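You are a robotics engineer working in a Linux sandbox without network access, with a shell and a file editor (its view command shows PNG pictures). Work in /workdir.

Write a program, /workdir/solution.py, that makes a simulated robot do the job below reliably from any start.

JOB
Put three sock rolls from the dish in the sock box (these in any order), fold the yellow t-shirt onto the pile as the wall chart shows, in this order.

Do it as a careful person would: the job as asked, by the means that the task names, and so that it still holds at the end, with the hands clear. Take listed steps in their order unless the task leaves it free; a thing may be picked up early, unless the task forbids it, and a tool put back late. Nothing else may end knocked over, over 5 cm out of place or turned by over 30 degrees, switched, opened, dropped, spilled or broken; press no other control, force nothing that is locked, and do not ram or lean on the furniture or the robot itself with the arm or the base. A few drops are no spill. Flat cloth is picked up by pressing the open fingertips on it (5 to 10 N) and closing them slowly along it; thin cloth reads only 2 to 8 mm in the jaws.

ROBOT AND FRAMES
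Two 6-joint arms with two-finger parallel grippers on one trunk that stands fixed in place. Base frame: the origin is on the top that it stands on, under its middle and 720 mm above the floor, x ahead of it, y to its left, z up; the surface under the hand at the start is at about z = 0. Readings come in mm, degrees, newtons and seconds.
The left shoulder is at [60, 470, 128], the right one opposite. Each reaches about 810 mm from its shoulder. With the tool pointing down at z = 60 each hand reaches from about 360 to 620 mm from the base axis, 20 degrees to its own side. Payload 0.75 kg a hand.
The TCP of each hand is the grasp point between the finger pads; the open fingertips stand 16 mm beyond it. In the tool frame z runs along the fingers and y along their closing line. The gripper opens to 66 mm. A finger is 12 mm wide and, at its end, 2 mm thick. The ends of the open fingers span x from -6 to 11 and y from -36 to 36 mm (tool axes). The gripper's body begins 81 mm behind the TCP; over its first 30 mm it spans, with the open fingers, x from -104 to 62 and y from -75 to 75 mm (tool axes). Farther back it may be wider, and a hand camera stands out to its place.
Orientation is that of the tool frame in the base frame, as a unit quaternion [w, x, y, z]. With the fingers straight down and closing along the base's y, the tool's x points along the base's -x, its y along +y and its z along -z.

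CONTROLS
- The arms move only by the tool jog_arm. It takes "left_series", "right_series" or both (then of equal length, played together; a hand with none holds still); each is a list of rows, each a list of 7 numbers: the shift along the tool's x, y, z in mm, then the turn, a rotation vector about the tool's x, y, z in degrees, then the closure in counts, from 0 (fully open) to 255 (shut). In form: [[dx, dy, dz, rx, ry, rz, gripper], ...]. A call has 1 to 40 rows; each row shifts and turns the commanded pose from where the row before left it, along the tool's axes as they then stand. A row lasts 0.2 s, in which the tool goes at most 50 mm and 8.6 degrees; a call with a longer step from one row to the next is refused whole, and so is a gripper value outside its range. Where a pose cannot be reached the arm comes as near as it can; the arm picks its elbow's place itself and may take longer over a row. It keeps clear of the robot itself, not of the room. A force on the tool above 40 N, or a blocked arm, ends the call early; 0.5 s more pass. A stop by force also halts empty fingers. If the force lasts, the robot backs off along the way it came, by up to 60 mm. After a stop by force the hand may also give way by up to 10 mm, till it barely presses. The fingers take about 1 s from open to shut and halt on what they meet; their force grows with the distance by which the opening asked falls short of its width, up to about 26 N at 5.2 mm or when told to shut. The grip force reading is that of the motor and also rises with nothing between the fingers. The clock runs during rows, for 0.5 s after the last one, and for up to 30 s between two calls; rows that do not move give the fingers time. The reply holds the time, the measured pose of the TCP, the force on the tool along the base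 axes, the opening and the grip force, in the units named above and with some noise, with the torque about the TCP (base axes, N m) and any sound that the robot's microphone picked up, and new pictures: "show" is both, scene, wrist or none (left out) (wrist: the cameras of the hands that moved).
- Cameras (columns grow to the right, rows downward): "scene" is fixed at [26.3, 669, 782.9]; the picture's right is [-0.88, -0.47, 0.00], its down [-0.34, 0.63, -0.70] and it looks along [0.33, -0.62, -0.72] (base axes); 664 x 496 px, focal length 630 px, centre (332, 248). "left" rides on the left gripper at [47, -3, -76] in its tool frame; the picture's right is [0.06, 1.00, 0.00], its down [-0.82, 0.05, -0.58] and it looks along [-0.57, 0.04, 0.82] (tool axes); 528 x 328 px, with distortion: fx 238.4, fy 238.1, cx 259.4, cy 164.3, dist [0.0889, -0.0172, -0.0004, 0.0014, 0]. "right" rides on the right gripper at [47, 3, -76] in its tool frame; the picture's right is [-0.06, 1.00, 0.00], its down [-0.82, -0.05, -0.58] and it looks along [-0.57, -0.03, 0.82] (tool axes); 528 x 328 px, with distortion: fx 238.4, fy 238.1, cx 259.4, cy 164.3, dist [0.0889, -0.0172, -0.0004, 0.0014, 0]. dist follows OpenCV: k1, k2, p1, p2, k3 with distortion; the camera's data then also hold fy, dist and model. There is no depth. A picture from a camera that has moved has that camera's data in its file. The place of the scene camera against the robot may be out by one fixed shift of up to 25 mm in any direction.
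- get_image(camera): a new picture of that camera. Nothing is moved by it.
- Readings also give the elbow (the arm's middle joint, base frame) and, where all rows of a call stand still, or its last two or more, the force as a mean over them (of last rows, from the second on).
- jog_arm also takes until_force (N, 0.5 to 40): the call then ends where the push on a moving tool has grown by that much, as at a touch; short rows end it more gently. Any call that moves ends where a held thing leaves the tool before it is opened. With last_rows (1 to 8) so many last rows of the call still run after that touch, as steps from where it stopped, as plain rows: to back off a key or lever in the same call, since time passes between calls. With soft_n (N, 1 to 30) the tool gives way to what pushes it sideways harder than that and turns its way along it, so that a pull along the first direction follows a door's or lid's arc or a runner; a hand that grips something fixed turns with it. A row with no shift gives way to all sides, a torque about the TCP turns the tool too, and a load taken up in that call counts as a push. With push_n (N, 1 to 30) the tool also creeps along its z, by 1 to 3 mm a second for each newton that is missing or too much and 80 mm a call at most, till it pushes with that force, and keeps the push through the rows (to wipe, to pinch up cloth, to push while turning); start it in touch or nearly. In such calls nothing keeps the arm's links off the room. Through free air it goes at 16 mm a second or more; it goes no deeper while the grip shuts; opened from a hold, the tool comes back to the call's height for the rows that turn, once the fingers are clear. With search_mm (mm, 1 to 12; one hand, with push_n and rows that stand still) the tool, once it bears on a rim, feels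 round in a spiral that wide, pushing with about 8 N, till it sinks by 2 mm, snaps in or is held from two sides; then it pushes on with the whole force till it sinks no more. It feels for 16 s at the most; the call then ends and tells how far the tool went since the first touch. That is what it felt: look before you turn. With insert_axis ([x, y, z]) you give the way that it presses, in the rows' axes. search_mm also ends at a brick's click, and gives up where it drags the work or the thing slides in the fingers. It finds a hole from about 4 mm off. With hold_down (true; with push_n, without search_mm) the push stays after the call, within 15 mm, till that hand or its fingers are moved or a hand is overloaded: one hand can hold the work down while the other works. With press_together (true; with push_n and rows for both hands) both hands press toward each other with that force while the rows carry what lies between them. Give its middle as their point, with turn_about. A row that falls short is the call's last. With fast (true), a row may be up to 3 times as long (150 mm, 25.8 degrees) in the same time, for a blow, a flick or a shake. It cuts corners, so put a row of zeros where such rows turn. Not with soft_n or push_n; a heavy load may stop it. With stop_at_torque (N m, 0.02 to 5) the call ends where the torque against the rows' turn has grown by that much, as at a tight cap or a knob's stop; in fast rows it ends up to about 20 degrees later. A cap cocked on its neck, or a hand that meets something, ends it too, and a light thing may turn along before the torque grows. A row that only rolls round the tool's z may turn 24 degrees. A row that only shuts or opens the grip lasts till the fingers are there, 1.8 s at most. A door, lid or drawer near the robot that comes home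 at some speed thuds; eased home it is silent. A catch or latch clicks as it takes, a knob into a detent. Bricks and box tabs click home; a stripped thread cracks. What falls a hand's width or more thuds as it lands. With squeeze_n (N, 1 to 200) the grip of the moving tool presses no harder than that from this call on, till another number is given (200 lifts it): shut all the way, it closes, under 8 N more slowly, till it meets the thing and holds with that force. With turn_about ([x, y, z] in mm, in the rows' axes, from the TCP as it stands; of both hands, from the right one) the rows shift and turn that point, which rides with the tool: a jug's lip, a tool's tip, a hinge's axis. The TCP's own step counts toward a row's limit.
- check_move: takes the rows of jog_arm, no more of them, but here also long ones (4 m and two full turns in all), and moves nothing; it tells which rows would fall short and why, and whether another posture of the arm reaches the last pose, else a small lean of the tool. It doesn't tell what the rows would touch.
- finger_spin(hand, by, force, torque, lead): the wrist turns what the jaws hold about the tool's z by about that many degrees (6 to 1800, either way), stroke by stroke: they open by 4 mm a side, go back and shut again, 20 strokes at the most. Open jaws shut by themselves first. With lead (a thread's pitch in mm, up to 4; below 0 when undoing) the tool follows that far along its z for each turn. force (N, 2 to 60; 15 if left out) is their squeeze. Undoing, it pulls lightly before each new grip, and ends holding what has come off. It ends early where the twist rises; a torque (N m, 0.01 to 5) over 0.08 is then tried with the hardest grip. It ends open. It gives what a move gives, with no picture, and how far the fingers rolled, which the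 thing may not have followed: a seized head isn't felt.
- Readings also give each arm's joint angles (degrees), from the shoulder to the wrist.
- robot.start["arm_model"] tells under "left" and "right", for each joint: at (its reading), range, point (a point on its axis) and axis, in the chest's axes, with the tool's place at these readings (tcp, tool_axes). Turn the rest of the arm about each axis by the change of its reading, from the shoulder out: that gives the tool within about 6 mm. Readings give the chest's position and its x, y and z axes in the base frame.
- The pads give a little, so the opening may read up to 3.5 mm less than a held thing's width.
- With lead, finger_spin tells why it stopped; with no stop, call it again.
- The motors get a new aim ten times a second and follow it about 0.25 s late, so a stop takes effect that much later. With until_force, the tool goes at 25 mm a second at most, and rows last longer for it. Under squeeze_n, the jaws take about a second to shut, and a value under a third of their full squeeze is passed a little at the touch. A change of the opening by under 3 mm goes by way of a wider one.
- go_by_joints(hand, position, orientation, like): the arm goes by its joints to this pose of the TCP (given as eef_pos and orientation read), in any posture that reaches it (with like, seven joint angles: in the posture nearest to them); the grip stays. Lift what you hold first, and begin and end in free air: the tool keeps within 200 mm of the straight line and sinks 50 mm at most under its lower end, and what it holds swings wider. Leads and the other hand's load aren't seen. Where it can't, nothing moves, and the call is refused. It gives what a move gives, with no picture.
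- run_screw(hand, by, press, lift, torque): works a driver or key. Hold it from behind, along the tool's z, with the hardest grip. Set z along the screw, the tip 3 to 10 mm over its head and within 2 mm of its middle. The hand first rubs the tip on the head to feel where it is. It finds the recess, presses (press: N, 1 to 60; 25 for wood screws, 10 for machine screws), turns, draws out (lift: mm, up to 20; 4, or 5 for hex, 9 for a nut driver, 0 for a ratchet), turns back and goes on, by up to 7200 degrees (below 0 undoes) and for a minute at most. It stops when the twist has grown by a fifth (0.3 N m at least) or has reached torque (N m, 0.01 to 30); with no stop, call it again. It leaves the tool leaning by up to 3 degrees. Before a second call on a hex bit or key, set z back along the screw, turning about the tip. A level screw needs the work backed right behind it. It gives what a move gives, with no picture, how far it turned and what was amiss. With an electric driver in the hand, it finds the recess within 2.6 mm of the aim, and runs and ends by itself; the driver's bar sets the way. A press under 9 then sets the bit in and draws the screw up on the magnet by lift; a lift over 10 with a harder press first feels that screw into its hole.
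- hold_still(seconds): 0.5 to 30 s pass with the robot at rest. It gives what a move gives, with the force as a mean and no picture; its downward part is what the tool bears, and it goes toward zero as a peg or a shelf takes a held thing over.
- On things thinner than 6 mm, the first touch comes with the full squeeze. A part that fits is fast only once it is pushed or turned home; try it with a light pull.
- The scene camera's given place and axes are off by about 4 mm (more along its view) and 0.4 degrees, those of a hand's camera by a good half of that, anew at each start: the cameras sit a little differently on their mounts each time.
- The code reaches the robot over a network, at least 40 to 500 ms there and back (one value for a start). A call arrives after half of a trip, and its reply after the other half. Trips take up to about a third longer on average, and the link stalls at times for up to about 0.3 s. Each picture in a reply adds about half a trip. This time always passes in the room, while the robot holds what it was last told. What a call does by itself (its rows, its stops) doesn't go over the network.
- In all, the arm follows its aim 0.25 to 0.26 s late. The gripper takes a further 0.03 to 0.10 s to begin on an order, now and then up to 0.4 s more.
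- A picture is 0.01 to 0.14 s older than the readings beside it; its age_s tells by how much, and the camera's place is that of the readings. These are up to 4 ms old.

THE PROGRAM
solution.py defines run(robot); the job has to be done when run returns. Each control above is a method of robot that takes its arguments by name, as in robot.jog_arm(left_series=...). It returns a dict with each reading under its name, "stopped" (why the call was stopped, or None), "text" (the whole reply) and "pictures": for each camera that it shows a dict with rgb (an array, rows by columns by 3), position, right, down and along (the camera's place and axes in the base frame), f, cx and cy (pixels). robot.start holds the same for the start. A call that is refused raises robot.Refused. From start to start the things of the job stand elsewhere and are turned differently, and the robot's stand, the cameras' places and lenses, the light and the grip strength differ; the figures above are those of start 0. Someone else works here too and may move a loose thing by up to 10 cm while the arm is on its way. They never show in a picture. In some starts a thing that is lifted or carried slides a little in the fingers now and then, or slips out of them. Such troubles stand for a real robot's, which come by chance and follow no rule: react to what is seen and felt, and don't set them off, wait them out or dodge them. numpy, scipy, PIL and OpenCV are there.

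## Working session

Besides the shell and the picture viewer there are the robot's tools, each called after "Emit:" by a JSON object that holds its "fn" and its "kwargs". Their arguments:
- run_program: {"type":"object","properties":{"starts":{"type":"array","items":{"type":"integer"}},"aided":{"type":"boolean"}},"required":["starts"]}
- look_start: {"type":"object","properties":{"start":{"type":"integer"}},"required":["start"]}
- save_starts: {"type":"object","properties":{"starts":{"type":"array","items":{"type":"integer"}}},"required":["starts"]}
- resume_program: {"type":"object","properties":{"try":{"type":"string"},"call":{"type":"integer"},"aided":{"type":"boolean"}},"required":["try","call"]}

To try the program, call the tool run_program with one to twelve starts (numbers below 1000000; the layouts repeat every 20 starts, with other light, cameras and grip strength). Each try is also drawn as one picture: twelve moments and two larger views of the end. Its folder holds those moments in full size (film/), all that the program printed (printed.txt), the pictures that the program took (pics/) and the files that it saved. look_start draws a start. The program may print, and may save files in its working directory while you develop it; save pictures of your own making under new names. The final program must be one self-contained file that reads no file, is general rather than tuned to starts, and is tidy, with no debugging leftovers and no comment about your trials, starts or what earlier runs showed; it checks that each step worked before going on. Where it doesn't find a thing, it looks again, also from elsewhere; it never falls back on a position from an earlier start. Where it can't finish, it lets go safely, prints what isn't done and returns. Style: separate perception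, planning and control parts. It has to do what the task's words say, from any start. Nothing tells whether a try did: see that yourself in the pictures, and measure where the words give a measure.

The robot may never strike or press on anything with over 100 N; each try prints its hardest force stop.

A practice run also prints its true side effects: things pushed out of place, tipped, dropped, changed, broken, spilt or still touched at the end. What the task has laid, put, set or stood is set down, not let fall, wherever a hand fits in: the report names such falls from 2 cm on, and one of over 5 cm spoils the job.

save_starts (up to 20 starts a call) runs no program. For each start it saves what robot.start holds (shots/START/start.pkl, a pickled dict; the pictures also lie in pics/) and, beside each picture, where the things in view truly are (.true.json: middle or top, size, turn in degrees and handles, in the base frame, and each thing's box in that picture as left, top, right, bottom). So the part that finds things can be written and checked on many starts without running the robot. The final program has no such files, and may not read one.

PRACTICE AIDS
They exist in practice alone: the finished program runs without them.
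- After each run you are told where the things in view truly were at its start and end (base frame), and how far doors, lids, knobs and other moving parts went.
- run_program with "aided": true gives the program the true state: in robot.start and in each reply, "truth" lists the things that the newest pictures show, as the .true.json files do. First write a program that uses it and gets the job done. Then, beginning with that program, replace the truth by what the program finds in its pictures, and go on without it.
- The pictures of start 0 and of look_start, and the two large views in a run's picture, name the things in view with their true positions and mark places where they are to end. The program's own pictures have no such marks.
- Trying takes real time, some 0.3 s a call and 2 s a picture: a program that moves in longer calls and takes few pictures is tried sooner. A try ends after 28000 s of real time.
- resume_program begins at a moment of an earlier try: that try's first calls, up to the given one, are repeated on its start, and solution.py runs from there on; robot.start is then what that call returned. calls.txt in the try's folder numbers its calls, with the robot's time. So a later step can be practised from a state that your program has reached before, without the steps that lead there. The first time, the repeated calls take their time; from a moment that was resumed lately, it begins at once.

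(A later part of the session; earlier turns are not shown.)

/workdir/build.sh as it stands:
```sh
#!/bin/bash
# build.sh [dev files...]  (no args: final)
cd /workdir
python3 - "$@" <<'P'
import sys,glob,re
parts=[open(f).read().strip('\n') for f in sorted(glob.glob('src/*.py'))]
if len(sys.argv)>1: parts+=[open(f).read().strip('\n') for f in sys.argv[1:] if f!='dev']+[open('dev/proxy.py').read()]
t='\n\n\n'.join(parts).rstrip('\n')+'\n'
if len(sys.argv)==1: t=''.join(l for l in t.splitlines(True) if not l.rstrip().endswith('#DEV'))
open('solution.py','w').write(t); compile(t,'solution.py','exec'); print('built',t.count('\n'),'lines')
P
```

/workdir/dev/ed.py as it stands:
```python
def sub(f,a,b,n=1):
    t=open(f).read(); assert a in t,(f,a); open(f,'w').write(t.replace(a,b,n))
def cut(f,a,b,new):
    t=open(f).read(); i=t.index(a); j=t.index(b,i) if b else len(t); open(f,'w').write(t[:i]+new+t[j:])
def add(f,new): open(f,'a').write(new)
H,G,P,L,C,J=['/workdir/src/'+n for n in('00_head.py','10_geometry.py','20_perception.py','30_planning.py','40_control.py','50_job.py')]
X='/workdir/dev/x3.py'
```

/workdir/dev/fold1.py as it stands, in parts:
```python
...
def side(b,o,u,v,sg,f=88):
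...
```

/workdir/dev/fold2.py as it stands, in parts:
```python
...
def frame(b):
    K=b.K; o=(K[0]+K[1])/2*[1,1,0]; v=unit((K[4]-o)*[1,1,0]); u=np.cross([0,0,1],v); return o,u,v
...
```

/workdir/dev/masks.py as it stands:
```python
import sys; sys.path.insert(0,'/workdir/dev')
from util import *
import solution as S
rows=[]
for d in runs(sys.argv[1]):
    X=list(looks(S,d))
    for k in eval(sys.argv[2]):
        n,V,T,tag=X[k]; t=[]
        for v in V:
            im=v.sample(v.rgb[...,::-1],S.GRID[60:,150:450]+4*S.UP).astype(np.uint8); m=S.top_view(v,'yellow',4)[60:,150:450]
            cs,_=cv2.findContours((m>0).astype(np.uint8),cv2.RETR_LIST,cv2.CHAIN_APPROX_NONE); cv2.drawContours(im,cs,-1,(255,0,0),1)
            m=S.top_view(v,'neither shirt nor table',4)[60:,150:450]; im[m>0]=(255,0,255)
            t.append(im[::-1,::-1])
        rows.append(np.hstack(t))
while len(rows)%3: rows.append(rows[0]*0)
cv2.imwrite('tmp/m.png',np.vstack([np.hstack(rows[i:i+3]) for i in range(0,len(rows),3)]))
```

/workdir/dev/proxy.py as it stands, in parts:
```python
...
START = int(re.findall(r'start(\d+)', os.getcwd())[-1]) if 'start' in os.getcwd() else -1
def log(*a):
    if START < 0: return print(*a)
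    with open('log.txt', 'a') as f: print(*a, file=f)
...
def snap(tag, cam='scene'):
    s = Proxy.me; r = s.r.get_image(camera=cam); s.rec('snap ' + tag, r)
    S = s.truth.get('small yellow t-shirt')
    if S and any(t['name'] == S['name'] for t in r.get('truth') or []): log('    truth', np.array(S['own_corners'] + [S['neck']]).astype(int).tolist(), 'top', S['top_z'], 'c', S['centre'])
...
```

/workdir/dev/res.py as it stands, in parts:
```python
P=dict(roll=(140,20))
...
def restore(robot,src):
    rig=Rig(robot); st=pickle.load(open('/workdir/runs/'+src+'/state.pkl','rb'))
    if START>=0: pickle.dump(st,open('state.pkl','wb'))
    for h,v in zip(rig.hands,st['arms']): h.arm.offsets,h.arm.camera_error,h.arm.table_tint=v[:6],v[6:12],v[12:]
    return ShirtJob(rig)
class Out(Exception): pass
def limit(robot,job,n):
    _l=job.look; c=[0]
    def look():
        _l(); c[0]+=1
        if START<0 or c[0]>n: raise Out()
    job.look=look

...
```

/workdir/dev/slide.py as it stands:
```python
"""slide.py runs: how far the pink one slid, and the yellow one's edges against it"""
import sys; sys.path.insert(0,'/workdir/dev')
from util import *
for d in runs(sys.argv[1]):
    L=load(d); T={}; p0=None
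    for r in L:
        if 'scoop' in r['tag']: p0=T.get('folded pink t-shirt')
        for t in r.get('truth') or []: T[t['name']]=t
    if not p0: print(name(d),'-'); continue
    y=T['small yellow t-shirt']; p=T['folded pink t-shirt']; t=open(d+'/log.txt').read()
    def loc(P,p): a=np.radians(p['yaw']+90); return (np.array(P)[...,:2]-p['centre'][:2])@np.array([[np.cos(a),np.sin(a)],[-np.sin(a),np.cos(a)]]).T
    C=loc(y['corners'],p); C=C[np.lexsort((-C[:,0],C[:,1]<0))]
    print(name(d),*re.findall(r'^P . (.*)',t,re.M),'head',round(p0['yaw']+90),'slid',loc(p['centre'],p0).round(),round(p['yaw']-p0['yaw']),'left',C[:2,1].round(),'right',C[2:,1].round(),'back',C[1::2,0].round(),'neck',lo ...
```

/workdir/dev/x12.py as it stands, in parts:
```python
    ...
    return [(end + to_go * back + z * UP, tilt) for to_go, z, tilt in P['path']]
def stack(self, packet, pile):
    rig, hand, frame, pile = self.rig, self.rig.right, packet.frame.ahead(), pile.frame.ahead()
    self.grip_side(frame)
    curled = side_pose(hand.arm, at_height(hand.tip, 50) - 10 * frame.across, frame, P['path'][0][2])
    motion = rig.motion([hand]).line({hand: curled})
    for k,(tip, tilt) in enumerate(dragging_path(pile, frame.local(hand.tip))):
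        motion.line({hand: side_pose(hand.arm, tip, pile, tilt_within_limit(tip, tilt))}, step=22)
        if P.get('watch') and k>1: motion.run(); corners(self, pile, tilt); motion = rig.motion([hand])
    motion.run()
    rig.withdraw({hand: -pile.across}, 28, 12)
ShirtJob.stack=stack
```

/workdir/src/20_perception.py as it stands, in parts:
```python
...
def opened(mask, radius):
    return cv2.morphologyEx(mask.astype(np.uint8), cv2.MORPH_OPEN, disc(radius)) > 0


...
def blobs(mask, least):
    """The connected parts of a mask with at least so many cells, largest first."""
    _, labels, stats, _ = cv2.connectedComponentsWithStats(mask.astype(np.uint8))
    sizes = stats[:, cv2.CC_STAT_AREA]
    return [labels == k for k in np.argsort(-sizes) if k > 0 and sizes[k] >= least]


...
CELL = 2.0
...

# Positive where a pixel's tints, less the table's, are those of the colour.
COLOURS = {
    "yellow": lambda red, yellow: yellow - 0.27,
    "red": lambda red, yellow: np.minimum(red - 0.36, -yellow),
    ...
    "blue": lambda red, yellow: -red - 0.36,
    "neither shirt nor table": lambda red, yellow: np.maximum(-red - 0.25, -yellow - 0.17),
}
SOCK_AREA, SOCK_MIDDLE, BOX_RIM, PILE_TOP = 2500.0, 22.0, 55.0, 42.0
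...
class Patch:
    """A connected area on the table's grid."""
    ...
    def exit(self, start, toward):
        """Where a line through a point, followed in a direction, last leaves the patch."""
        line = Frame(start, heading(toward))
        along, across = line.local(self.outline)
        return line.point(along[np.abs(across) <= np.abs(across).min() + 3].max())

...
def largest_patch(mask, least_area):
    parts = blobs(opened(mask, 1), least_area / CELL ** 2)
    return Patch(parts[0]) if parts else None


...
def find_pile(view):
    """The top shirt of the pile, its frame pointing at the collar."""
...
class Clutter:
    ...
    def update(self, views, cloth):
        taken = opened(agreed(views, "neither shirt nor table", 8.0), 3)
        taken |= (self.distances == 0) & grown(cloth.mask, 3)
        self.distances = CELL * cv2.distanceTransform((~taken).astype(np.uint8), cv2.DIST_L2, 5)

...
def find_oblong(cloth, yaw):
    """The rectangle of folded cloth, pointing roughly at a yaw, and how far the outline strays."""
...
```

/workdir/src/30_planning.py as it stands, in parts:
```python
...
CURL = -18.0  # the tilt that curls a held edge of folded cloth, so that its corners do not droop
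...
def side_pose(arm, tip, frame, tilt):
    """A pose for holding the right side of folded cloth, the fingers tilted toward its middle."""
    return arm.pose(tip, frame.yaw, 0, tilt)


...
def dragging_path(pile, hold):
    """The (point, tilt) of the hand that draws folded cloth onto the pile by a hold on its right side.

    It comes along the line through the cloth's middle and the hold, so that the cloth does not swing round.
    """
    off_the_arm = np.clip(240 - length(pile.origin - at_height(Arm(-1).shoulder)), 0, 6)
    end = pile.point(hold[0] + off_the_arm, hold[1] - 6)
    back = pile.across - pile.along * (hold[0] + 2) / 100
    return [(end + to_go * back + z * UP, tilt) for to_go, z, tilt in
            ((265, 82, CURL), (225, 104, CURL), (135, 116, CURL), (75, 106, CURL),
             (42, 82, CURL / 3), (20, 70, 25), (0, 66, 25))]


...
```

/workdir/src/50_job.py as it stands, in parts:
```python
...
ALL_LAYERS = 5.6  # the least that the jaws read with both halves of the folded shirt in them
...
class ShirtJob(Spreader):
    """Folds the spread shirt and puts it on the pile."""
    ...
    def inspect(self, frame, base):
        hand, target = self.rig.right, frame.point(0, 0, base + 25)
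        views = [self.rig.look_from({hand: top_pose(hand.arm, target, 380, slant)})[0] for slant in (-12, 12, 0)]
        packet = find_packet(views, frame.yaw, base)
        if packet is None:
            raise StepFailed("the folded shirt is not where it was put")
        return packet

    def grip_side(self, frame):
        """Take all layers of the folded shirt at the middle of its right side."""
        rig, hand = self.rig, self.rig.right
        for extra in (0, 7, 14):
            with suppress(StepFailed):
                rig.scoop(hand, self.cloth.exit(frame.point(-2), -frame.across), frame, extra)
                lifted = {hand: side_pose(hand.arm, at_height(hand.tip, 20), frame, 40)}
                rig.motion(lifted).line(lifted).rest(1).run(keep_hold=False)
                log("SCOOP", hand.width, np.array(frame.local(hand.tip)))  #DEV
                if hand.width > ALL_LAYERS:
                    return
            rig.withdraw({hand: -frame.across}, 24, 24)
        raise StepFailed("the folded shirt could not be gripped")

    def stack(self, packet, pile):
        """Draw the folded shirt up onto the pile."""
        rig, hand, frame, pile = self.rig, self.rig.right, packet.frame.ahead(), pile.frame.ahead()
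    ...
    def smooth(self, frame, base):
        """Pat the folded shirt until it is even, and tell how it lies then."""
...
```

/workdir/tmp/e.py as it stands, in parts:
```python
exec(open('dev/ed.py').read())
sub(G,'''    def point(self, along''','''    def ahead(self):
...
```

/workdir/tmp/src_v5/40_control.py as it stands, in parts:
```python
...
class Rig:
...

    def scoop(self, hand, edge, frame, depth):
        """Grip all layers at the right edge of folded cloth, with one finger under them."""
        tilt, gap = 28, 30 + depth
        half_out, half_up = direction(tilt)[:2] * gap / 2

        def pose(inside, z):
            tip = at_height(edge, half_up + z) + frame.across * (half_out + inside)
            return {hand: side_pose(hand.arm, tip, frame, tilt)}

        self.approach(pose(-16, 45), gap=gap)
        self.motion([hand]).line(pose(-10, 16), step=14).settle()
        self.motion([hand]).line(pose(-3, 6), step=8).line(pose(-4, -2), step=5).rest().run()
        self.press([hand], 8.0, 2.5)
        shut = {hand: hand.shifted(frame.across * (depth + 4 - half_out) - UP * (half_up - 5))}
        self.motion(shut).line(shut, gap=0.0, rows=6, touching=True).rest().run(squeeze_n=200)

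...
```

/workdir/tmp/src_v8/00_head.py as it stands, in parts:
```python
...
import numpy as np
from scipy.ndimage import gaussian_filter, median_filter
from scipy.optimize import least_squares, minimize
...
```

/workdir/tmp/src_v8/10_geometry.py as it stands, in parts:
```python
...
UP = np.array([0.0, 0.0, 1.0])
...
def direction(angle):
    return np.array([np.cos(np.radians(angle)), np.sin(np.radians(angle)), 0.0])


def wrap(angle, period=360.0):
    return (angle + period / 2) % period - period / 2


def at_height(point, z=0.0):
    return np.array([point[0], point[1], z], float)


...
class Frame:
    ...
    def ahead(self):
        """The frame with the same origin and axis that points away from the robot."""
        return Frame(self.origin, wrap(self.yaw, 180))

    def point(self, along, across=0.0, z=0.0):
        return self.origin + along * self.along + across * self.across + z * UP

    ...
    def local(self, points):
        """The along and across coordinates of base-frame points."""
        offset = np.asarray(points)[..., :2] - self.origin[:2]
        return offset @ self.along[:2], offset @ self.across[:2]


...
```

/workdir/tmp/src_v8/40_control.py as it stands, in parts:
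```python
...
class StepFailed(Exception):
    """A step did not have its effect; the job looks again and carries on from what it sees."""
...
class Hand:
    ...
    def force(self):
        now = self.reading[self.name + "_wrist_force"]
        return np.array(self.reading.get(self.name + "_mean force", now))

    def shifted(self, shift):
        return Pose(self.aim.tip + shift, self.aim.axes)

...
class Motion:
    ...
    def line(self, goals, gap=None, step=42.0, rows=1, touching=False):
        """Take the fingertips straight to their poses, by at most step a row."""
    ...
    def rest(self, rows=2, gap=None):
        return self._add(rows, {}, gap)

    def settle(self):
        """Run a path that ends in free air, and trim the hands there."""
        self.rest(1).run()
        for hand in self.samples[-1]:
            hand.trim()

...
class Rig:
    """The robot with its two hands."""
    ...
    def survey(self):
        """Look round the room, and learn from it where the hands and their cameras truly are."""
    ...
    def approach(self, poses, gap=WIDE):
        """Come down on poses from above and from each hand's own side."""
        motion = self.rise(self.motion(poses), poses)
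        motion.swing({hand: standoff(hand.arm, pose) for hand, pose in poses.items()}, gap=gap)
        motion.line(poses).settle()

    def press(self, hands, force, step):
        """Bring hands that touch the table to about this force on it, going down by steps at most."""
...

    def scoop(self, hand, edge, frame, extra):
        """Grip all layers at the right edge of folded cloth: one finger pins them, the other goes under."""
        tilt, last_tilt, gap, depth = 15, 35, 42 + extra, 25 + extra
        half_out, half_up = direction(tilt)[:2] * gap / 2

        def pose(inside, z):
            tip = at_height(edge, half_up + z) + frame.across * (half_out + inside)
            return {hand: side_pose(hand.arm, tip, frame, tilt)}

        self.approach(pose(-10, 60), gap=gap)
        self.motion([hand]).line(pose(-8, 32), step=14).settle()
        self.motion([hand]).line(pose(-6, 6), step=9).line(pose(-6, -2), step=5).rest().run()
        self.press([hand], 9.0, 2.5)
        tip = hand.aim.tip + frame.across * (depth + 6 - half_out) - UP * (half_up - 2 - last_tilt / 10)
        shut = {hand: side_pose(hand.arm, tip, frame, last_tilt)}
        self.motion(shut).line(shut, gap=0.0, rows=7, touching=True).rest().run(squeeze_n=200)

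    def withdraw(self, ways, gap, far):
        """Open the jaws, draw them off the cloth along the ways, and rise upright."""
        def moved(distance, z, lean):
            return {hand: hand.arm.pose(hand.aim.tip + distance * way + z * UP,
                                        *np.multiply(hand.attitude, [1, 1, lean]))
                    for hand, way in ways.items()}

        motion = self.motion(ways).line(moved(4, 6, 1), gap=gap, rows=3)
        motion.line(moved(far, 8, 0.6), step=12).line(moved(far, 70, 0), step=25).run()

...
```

View /workdir/tmp/m.png

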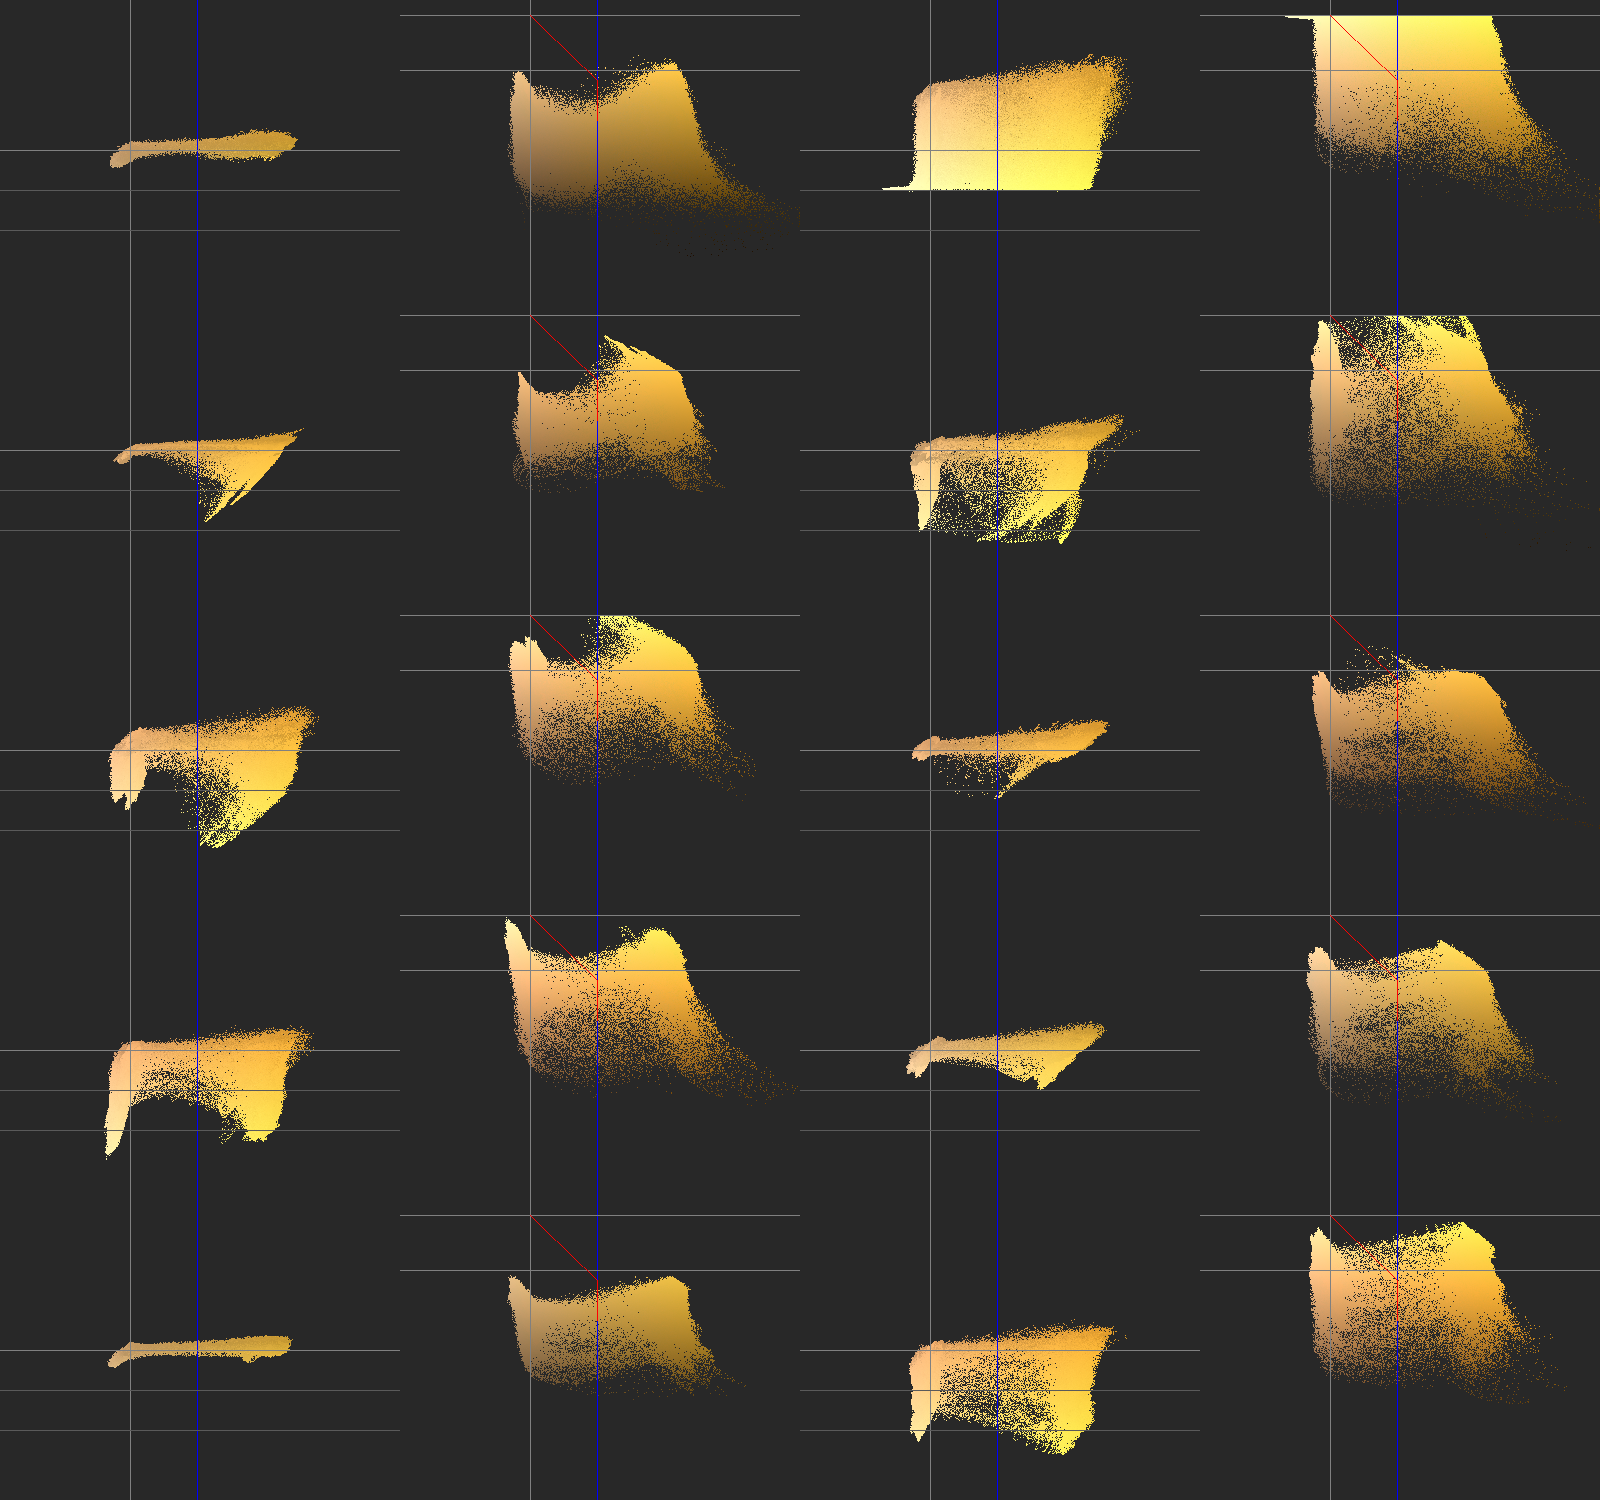

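```bash
cd /workdir && python3 - <<'E'
exec(open('dev/ed.py').read())
sub(P,'''# Positive where a pixel's tints, less the table's, are those of the colour.
''','''# Positive where a pixel's tints, less the table's, are those of the colour. Sunlight washes both out.
''')
sub(P,'lambda red, yellow: yellow - 0.27,','lambda red, yellow: yellow - np.clip(0.32 + 1.2 * red, 0.06, 0.27),')
sub(P,'np.maximum(-red - 0.25, -yellow - 0.17)','np.maximum(-red - 0.45, -yellow - 0.17)')
sub(P,'''    parts = blobs(opened(mask, 1), least_area / CELL ** 2)
    return Patch(parts[0]) if parts else None''','''    parts = blobs(opened(mask, 1), least_area / CELL ** 2)
    return Patch(binary_fill_holes(parts[0])) if parts else None''')
sub(H,'import gaussian_filter,','import binary_fill_holes, gaussian_filter,')
sub(L,'''            ((265, 82, CURL), (225, 104, CURL), (135, 116, CURL), (75, 106, CURL),
             (42, 82, CURL / 3), (20, 70, 25), (0, 66, 25))]''','''            ((265, 82, CURL), (225, 104, CURL), (160, 118, CURL), (110, 136, CURL), (70, 132, CURL),
             (38, 106, CURL / 3), (16, 80, 25), (0, 66, 25))]''')
sub(L,"hold[1] - 6)","hold[1] - 4)")
sub(L,'''    It comes along the line through the cloth's middle and the hold, so that the cloth does not swing round.
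''','''    It comes along the line through the cloth's middle and the hold, so that the cloth does not swing round,
    and high over the pile's edge, so that the cloth does not take the top shirt along.
''')
cut(C,'    def scoop','    def withdraw','''    def scoop(self, hand, edge, frame, extra):
        """Grip all layers at the right edge of folded cloth: one finger pins them, the other goes under."""
        tilt, last_tilt, gap, outside, depth = 15, 35, 46 + 2 * extra, 10 + extra, 25 + extra
        half_out, half_up = direction(tilt)[:2] * gap / 2

        def pose(away, z):
            tip = at_height(edge, half_up + z) + frame.across * (half_out - outside - away)
            return {hand: side_pose(hand.arm, tip, frame, tilt)}

        self.approach(pose(4, 60), gap=gap)
        self.motion([hand]).line(pose(2, 32), step=14).settle()
        self.motion([hand]).line(pose(0, 6), step=9).line(pose(0, -2), step=5).rest().run()
        self.press([hand], 9.0, 2.5)
        eased = hand.shifted(UP * max(0, hand.force[2] - 9) / 4)  # a finger that presses hard would jam
        tip = eased.tip + frame.across * (depth + outside - half_out) - UP * (half_up - 2 - last_tilt / 10)
        motion = self.motion([hand]).line({hand: eased}, touching=True)
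        motion.line({hand: side_pose(hand.arm, tip, frame, last_tilt)}, gap=0.0, rows=7, touching=True)
        motion.rest().run(squeeze_n=200)

''')
E
cat > dev/x13.py <<'E'
def run(robot):
    job=restore(robot,'031_start1651'); job.look(); F=find_oblong(job.cloth,10)[0].frame; rig=job.rig; hand=rig.right
    packet,pile=job.inspect(F,0),job.find_pile(); frame=packet.frame.ahead()
    for bad in (20,0):
        edge=job.cloth.exit(frame.point(-2), -frame.across); log('EDGEAT',edge,frame.yaw)
        if bad: _p=rig.press; rig.press=lambda *a:None
        rig.scoop(hand,edge+bad*frame.across,frame,0); hold=hand.tip
        rig.press=_p
        for z,i in ((20,0),(35,4)):
            rig.motion([hand]).line({hand: side_pose(hand.arm, at_height(hold, z)+i*frame.across, frame, 40)}).rest(1).run(keep_hold=False); rig.look(hand)
        rig.motion([hand]).line({hand: side_pose(hand.arm, at_height(hold, 18), frame, 40)}).run(keep_hold=False)
        rig.withdraw({hand: -frame.across}, 24, 24); job.look()
    job.stack(packet,pile)
    packet=job.inspect(pile.frame,PILE_TOP)
    log("RESULT", np.array([*pile.frame.local(packet.frame.origin), wrap(packet.frame.yaw - pile.frame.yaw), packet.bare])); snap('end')
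E
./build.sh dev/res.py dev/x13.py; python3 dev/masks.py '033_start1873,019_start97,030_start1310' '[0,1,-2]'; cp tmp/m.png tmp/m1.png
```

```text
built 1854 lines
```

View /workdir/tmp/m1.png

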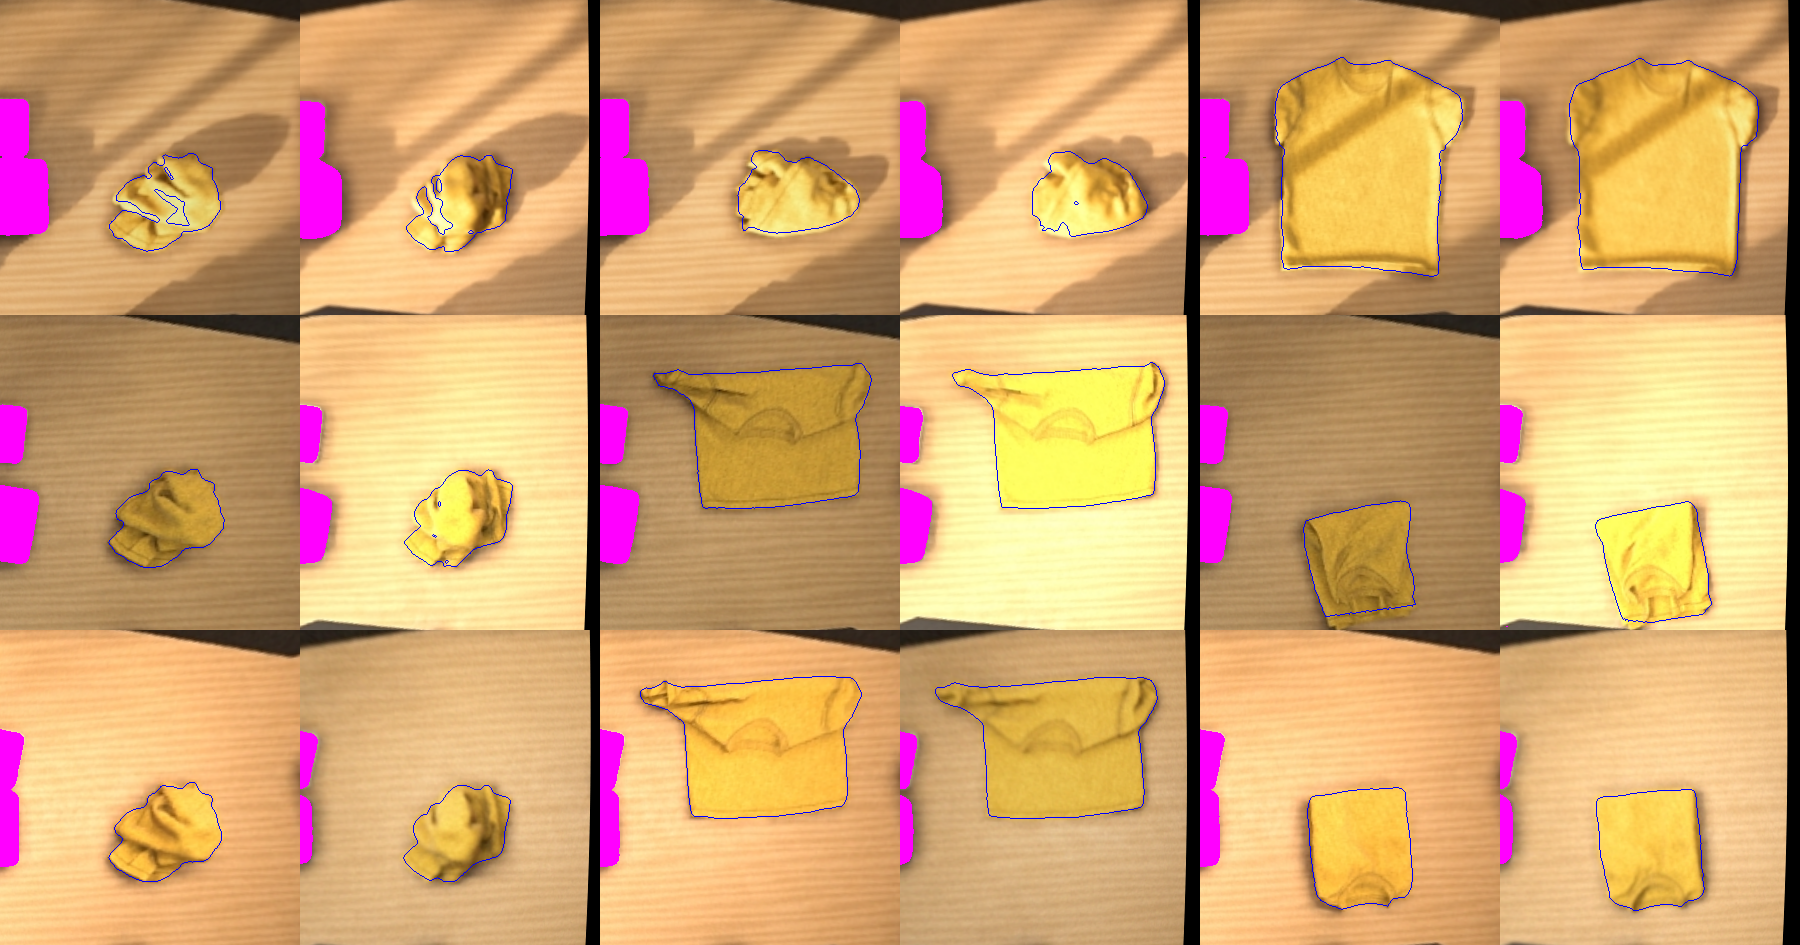

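Emit:
{"fn": "resume_program", "kwargs": {"try": "031_start1651", "call": 206, "aided": true}}

```text
start 1651: the program ran to its end; ended at 488 s after 56 calls; force stops 0; side effects: none; picture: runs/034_start1651/film.png
truly, at the start (base frame, mm): sock roll middle [429.0, 328.0, 22.0], turned -93.0 degrees; sock box top [285.0, 333.0, 4.0], turned -88.0 degrees; sock roll middle [425.0, 257.0, 22.0], turned -86.0 degrees; sock roll middle [432.0, 400.0, 22.0], turned -100.0 degrees; small yellow t-shirt middle [288.0, -51.0, 32.0], its own corners (two of the hem, then the upper outer ends) [[209.0, -55.0, 1.0], [281.0, -47.0, 1.0], [337.0, -149.0, 1.0], [233.0, 26.0, 1.0]], the middle of its top edge [372.0, -73.0, 5.0], 21% lying open; folded pink t-shirt middle [301.0, -461.0, 31.0], turned -76.0 degrees; folded blue t-shirt middle [314.0, -460.0, 10.0], turned -79.0 degrees; sock box middle [285.0, 333.0, 28.0], turned -88.0 degrees; dish middle [429.0, 328.0, 8.0], turned -93.0 degrees
truly, at the end (base frame, mm): sock roll middle [283.0, 276.0, 22.0], turned -88.0 degrees; sock box top [285.0, 333.0, 4.0], turned -88.0 degrees; sock roll middle [283.0, 333.0, 22.0], turned -88.0 degrees; sock roll middle [281.0, 386.0, 22.0], turned -89.0 degrees; small yellow t-shirt middle [281.0, -413.0, 44.0], its own corners (two of the hem, then the upper outer ends) [[247.0, -282.0, 14.0], [326.0, -327.0, 20.0], [324.0, -518.0, 43.0], [301.0, -324.0, 27.0]], the middle of its top edge [402.0, -442.0, 50.0], 34% lying open; folded pink t-shirt middle [301.0, -462.0, 31.0], turned -76.0 degrees; folded blue t-shirt middle [314.0, -460.0, 10.0], turned -79.0 degrees
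```

```bash
cd /workdir && grep -E "^(C|P|RESULT|PACKET|SCOOP|EDGEAT) |scoop|^[0-9]+  r" runs/034_*/log.txt | sed 's/| l[^|]*//' | cut -c1-150; python3 dev/slide.py '034_*'; grep img runs/034_*/log.txt | tr '\n' ' '; cat dev/show.py
```

```text
PACKET 0 [232.5 200.   11.3  95.7  38.2  22.1   3.2 -12. ]
EDGEAT [ 296.5 -163.2    0. ] 17.594594720823096
16 scoop.settle r4 t418.1 real29  | r [ 286 -133   38] e[-1  1  0] F[0 1 4] w46.8
17 scoop r7 t420.8 real47  | r [ 289 -129   11] e[2 4 7] F[ 0 -1 13] w47.6
18 scoop r10 t423.4 real71  | r [ 286 -118    9] e[3 3 5] F[ 2 -1  9] w9.2
19  r2 t424.3 real82  | r [ 287 -119   20] e[ 1 -1  0] F[ 4  4 -3] w9.2
21  r2 t425.4 real94  | r [ 286 -114   34] e[ 1 -1 -1] F[ 2  1 -4] w9.2
23  r1 t426.3 real103  | r [ 288 -118   19] e[2 0 1] F[0 1 3] w8.8
EDGEAT [ 292.1 -149.3    0. ] 17.594594720823096
30 scoop.settle r4 t441.3 real135  | r [ 289 -139   38] e[0 0 0] F[1 0 2] w45.6
31 scoop r7 t443.3 real147  | r [ 289 -137    6] e[1 1 2] F[ 1 -1 10] w45.6
32 scoop r10 t445.9 real167  | r [ 286 -123    7] e[1 2 3] F[ 0 -1  8] w9.2
33  r2 t446.8 real175  | r [ 286 -124   17] e[ 0 -1 -3] F[ 4  4 -3] w8.8
35  r2 t447.9 real184  | r [ 284 -121   32] e[-1 -2 -3] F[ 0  0 -5] w8.8
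37  r1 t448.8 real191  | r [ 287 -123   18] e[1 0 0] F[1 1 3] w8.8
44 scoop.settle r4 t463.7 real221  | r [ 292 -151   38] e[-1  1  0] F[2 0 2] w46.0
45 grip_side.scoop r7 t465.7 real230  | r [ 293 -149    6] e[1 1 2] F[ 0 -2 10] w46.0
46 grip_side.scoop r10 t468.3 real252  | r [ 290 -134    8] e[2 4 4] F[0 0 8] w7.2
SCOOP 6.8 [  1.2 -67.8]
PACKET 42.0 [206.3 226.2  23.   83.   40.   23.2   3.3 -22. ]
RESULT [   7.7   23.4   -2.7 5352. ]
034s1651 head 14 slid [-0. -1.] 0 left [221. 105.] right [-72. -87.] back [-127.  -21.] neck [103.  -5.] top 83.0 [   7.7   23.4   -2.7 5352. ]
2 look img   3 look img   6 inspect img   8 inspect img   10 inspect img   12 find_pile img   14 find_pile img   20  img   22  img   26 look img   27 look img   34  img   36  img   40 look img   41 look img   51 inspect img   53 inspect img   55 inspect img   """show.py runs cols scale cam:tagregex[:slice] ... ; top/topl/topr rectified table; pile(l/r) rectified pile; crop/cropp scene crops"""
import sys,re; sys.path.insert(0,'/workdir/dev')
from util import *; from mont import mont
ims=[];lab=[]
for d in runs(sys.argv[1]):
  L=load(d); out=[]
  for a in sys.argv[4:]:
    c,t,*sl=a.split(':',2); k={'top':'scene','topl':'left','topr':'right','crop':'scene','cropp':'scene','pile':'right','zoomp':'scene'}.get(c,c)
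    R=[r for r in L if re.search(t,f"{r['n']} {r['tag']}") and k in r['pictures']]
    if sl: R=eval(f'R[{sl[0]}]')
    for r in R:
        p=fixed(r,k)
        pile=np.array([t for t in truth0(d) if 'pink' in t['name']][0]['centre'])
        if c.startswith('top'): im=top(p,50,680,-330,250,1.5)
        elif c=='pile': im=top(p,pile[0]-175,pile[0]+175,pile[1]-165,pile[1]+165,1,45)
        elif c in('crop','cropp','zoomp'):
            C=[330,-50,60] if c=='crop' else pile+[0,50,70] if c=='cropp' else pile+[0,0,15]; u,v=project(p,C); s=p['f']/np.linalg.norm(p['position']-C)*{'crop':620,'cropp':560,'zoomp':340}[c]/528
            im=cv2.warpAffine(p['rgb'][...,::-1],np.array([[s,0,u-264*s],[0,s,v-190*s]]),(528,380),flags=cv2.INTER_CUBIC|cv2.WARP_INVERSE_MAP)
        else: im=p['rgb'][...,::-1].copy()
        out.append((r['n'],len(out),im,f"{name(d)[3:]} {r['n']} {r['tag'].replace('snap ','')[-22:]}"))
  for o in sorted(out,key=lambda o:o[:2]): ims.append(o[2]); lab.append(o[3])
print(len(ims)); mont(ims,'/workdir/tmp/m.png',int(sys.argv[2]),float(sys.argv[3]),lab)
```

```bash
cd /workdir && python3 dev/show.py '034_*' 4 0.9 'right:^(10|20|22|27|34|36|41|55) '
```

```text
8
```

View /workdir/tmp/m.png

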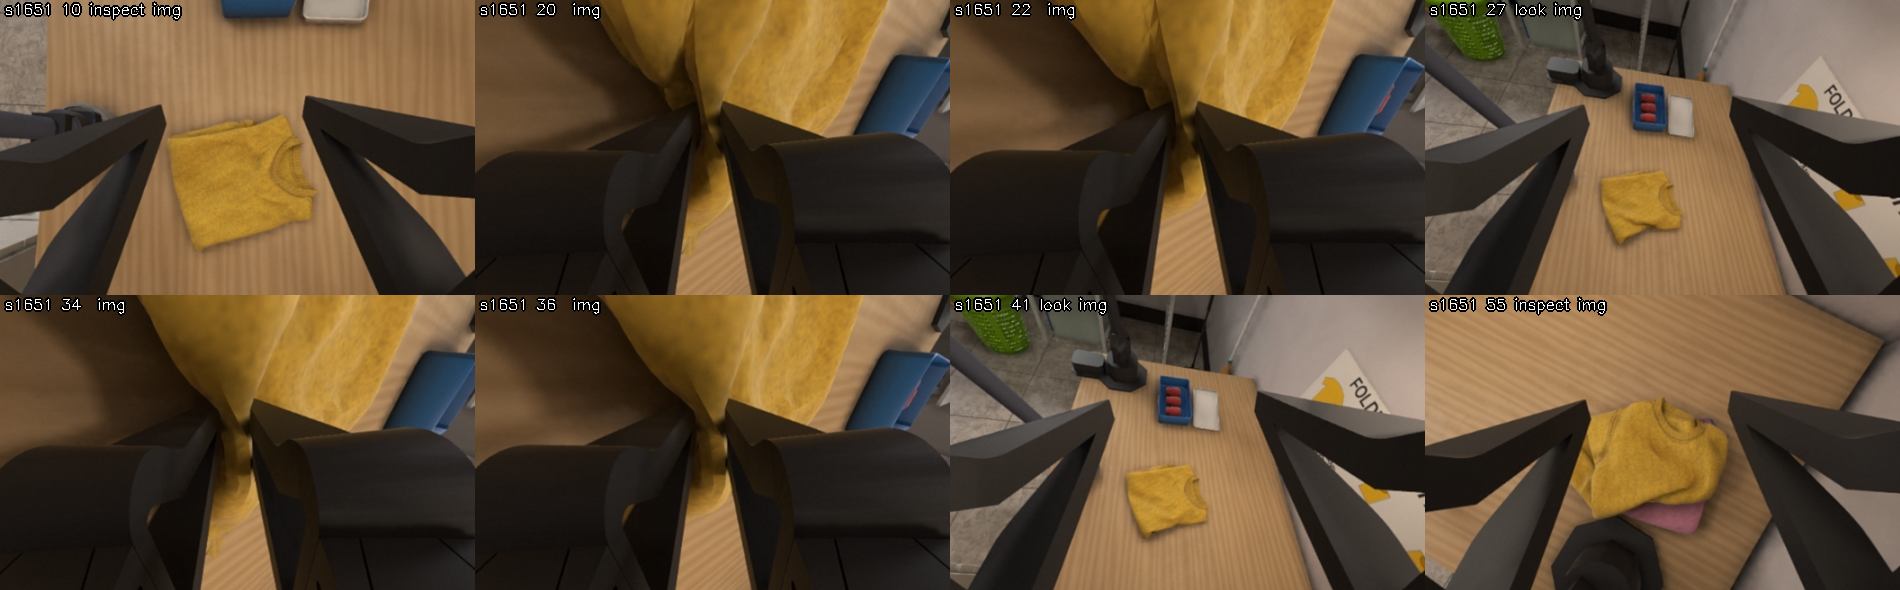

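```bash
cd /workdir && python3 - <<'E'
exec(open('dev/ed.py').read())
sub(C,"def scoop(self, hand, edge, frame, extra):","def scoop(self, hand, edge, frame, depth):")
sub(C,"tilt, last_tilt, gap, outside, depth = 15, 35, 46 + 2 * extra, 10 + extra, 25 + extra\n","last_tilt, outside, gap = 35, 8, depth + 19\n        tilt = np.degrees(np.arcsin(11 / gap))\n")
cut(J,"    def grip_side","    def stack",'''    def grip_side(self, frame):
        """Take all layers of the folded shirt at the middle of its right side."""
        rig, hand = self.rig, self.rig.right
        for depth in (P['depth'], 42, 46):
            with suppress(StepFailed):
                rig.scoop(hand, self.cloth.exit(frame.point(-2), -frame.across), frame, depth)
                lifted = {hand: side_pose(hand.arm, at_height(hand.tip, 20), frame, 40)}
                rig.motion(lifted).line(lifted).rest(1).run(keep_hold=False)
                log("SCOOP", hand.width, np.array(frame.local(hand.tip)))  #DEV
                if hand.width > ALL_LAYERS:
                    return
            rig.withdraw({hand: -frame.across}, 24, 24)
            self.look()
        raise StepFailed("the folded shirt could not be gripped")

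''')
sub(J,"rig.withdraw({hand: -pile.across}, 28, 12)","rig.withdraw({hand: -pile.across}, 28, P['far'])")
E
cat > dev/x13.py <<'E'
def run(robot):
    P.update(depth=36,far=22)
    job=restore(robot,'031_start1651'); job.look(); F=find_oblong(job.cloth,10)[0].frame
    packet,pile=job.inspect(F,0),job.find_pile(); job.stack(packet,pile)
    packet=job.smooth(pile.frame,PILE_TOP)
    log("RESULT", np.array([*pile.frame.local(packet.frame.origin), wrap(packet.frame.yaw - pile.frame.yaw), packet.bare])); snap('end')
E
./build.sh dev/res.py dev/x13.py
```

```text
built 1847 lines
```

Emit:
{"fn": "resume_program", "kwargs": {"try": "031_start1651", "call": 206, "aided": true}}

```text
start 1651: the program ran to its end; ended at 463 s after 36 calls; force stops 0; side effects: none; picture: runs/035_start1651/film.png
truly, at the start (base frame, mm): sock roll middle [429.0, 328.0, 22.0], turned -93.0 degrees; sock box top [285.0, 333.0, 4.0], turned -88.0 degrees; sock roll middle [425.0, 257.0, 22.0], turned -86.0 degrees; sock roll middle [432.0, 400.0, 22.0], turned -100.0 degrees; small yellow t-shirt middle [288.0, -51.0, 32.0], its own corners (two of the hem, then the upper outer ends) [[209.0, -55.0, 1.0], [281.0, -47.0, 1.0], [337.0, -149.0, 1.0], [233.0, 26.0, 1.0]], the middle of its top edge [372.0, -73.0, 5.0], 21% lying open; folded pink t-shirt middle [301.0, -461.0, 31.0], turned -76.0 degrees; folded blue t-shirt middle [314.0, -460.0, 10.0], turned -79.0 degrees; sock box middle [285.0, 333.0, 28.0], turned -88.0 degrees; dish middle [429.0, 328.0, 8.0], turned -93.0 degrees
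truly, at the end (base frame, mm): sock roll middle [283.0, 276.0, 22.0], turned -88.0 degrees; sock box top [285.0, 333.0, 4.0], turned -88.0 degrees; sock roll middle [283.0, 333.0, 22.0], turned -88.0 degrees; sock roll middle [281.0, 386.0, 22.0], turned -89.0 degrees; small yellow t-shirt middle [293.0, -463.0, 53.0], its own corners (two of the hem, then the upper outer ends) [[335.0, -400.0, 49.0], [359.0, -486.0, 50.0], [327.0, -514.0, 54.0], [333.0, -467.0, 62.0]], the middle of its top edge [412.0, -441.0, 43.0], 32% lying open; folded pink t-shirt middle [301.0, -461.0, 31.0], turned -76.0 degrees; folded blue t-shirt middle [314.0, -460.0, 10.0], turned -79.0 degrees
```

```bash
cd /workdir && grep -E "^(C|P|RESULT|PACKET|SCOOP|EDGEAT) |scoop|stack" runs/035_*/log.txt | sed 's/| l[^|]*//' | cut -c1-150; python3 dev/slide.py '035_*';  python3 dev/show.py '03[25]_*' 6 0.9 'pile:inspect img:5::3'
```

```text
PACKET 0 [232.6 199.6  10.9  95.6  36.1  22.    3.1 -12. ]
16 scoop.settle r4 t418.0 real22  | r [ 290 -145   38] e[-1  2  0] F[1 0 2] w55.2
17 grip_side.scoop r7 t420.0 real32  | r [ 292 -145    6] e[1 0 3] F[-1 -2 12] w55.2
18 grip_side.scoop r10 t422.6 real51  | r [ 288 -128    7] e[3 1 2] F[ 1 -1  7] w8.4
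19 stack.grip_side r2 t423.6 real58  | r [ 291 -129   19] e[ 2 -1 -1] F[ 5  4 -4] w8.0
SCOOP 8.0 [  2.9 -62.4]
20 stack r34 t431.0 real112  | r [ 320 -524   61] e[ 0  2 -5] F[-2  2  2] w7.6
21 stack.withdraw r8 t433.2 real126  | r [ 326 -547  129] e[ 1  0 -7] F[ 0 -1 -4] w28.0
PACKET 42.0 [224.1 204.2   9.8  95.3  46.   23.2   3.5 -12. ]
PACKET 42.0 [225.4 204.5  10.6  95.4  31.9  23.5   3.2 -10. ]
RESULT [7.7 2.8 0.9 0. ]
035s1651 head 14 slid [0. 0.] 0 left [ 98. 107.] right [ -96. -100.] back [-106. -101.] neck [113.  -7.] top 76.0 [7.7 2.8 0.9 0. ]
3
```

View /workdir/tmp/m.png

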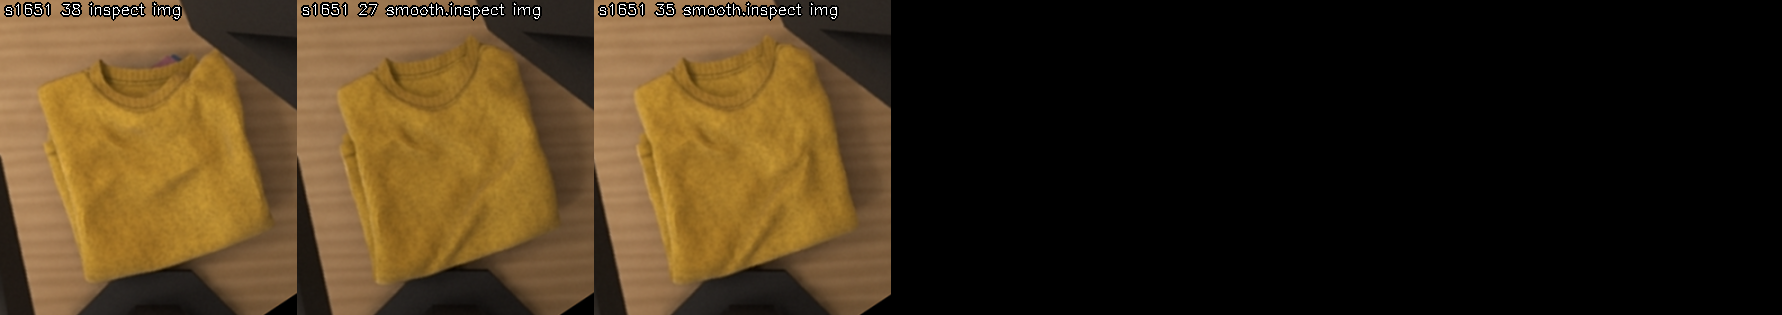

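```bash
cd /workdir && cat > dev/x11.py <<'E'
def run(robot):
    k=[32,38][abs(START)//20%2]; P.update(depth=k,far=k-14); log('P',0,k)
    rig=Rig(robot); rig.survey(); job=ShirtJob(rig); job.out_of_time=True
    if START>=0: limit(robot,job,11)
    try: job.run()
    except (StepFailed,Out) as t: print(t)
E
./build.sh dev/res.py dev/x11.py
```

```text
built 1847 lines
```

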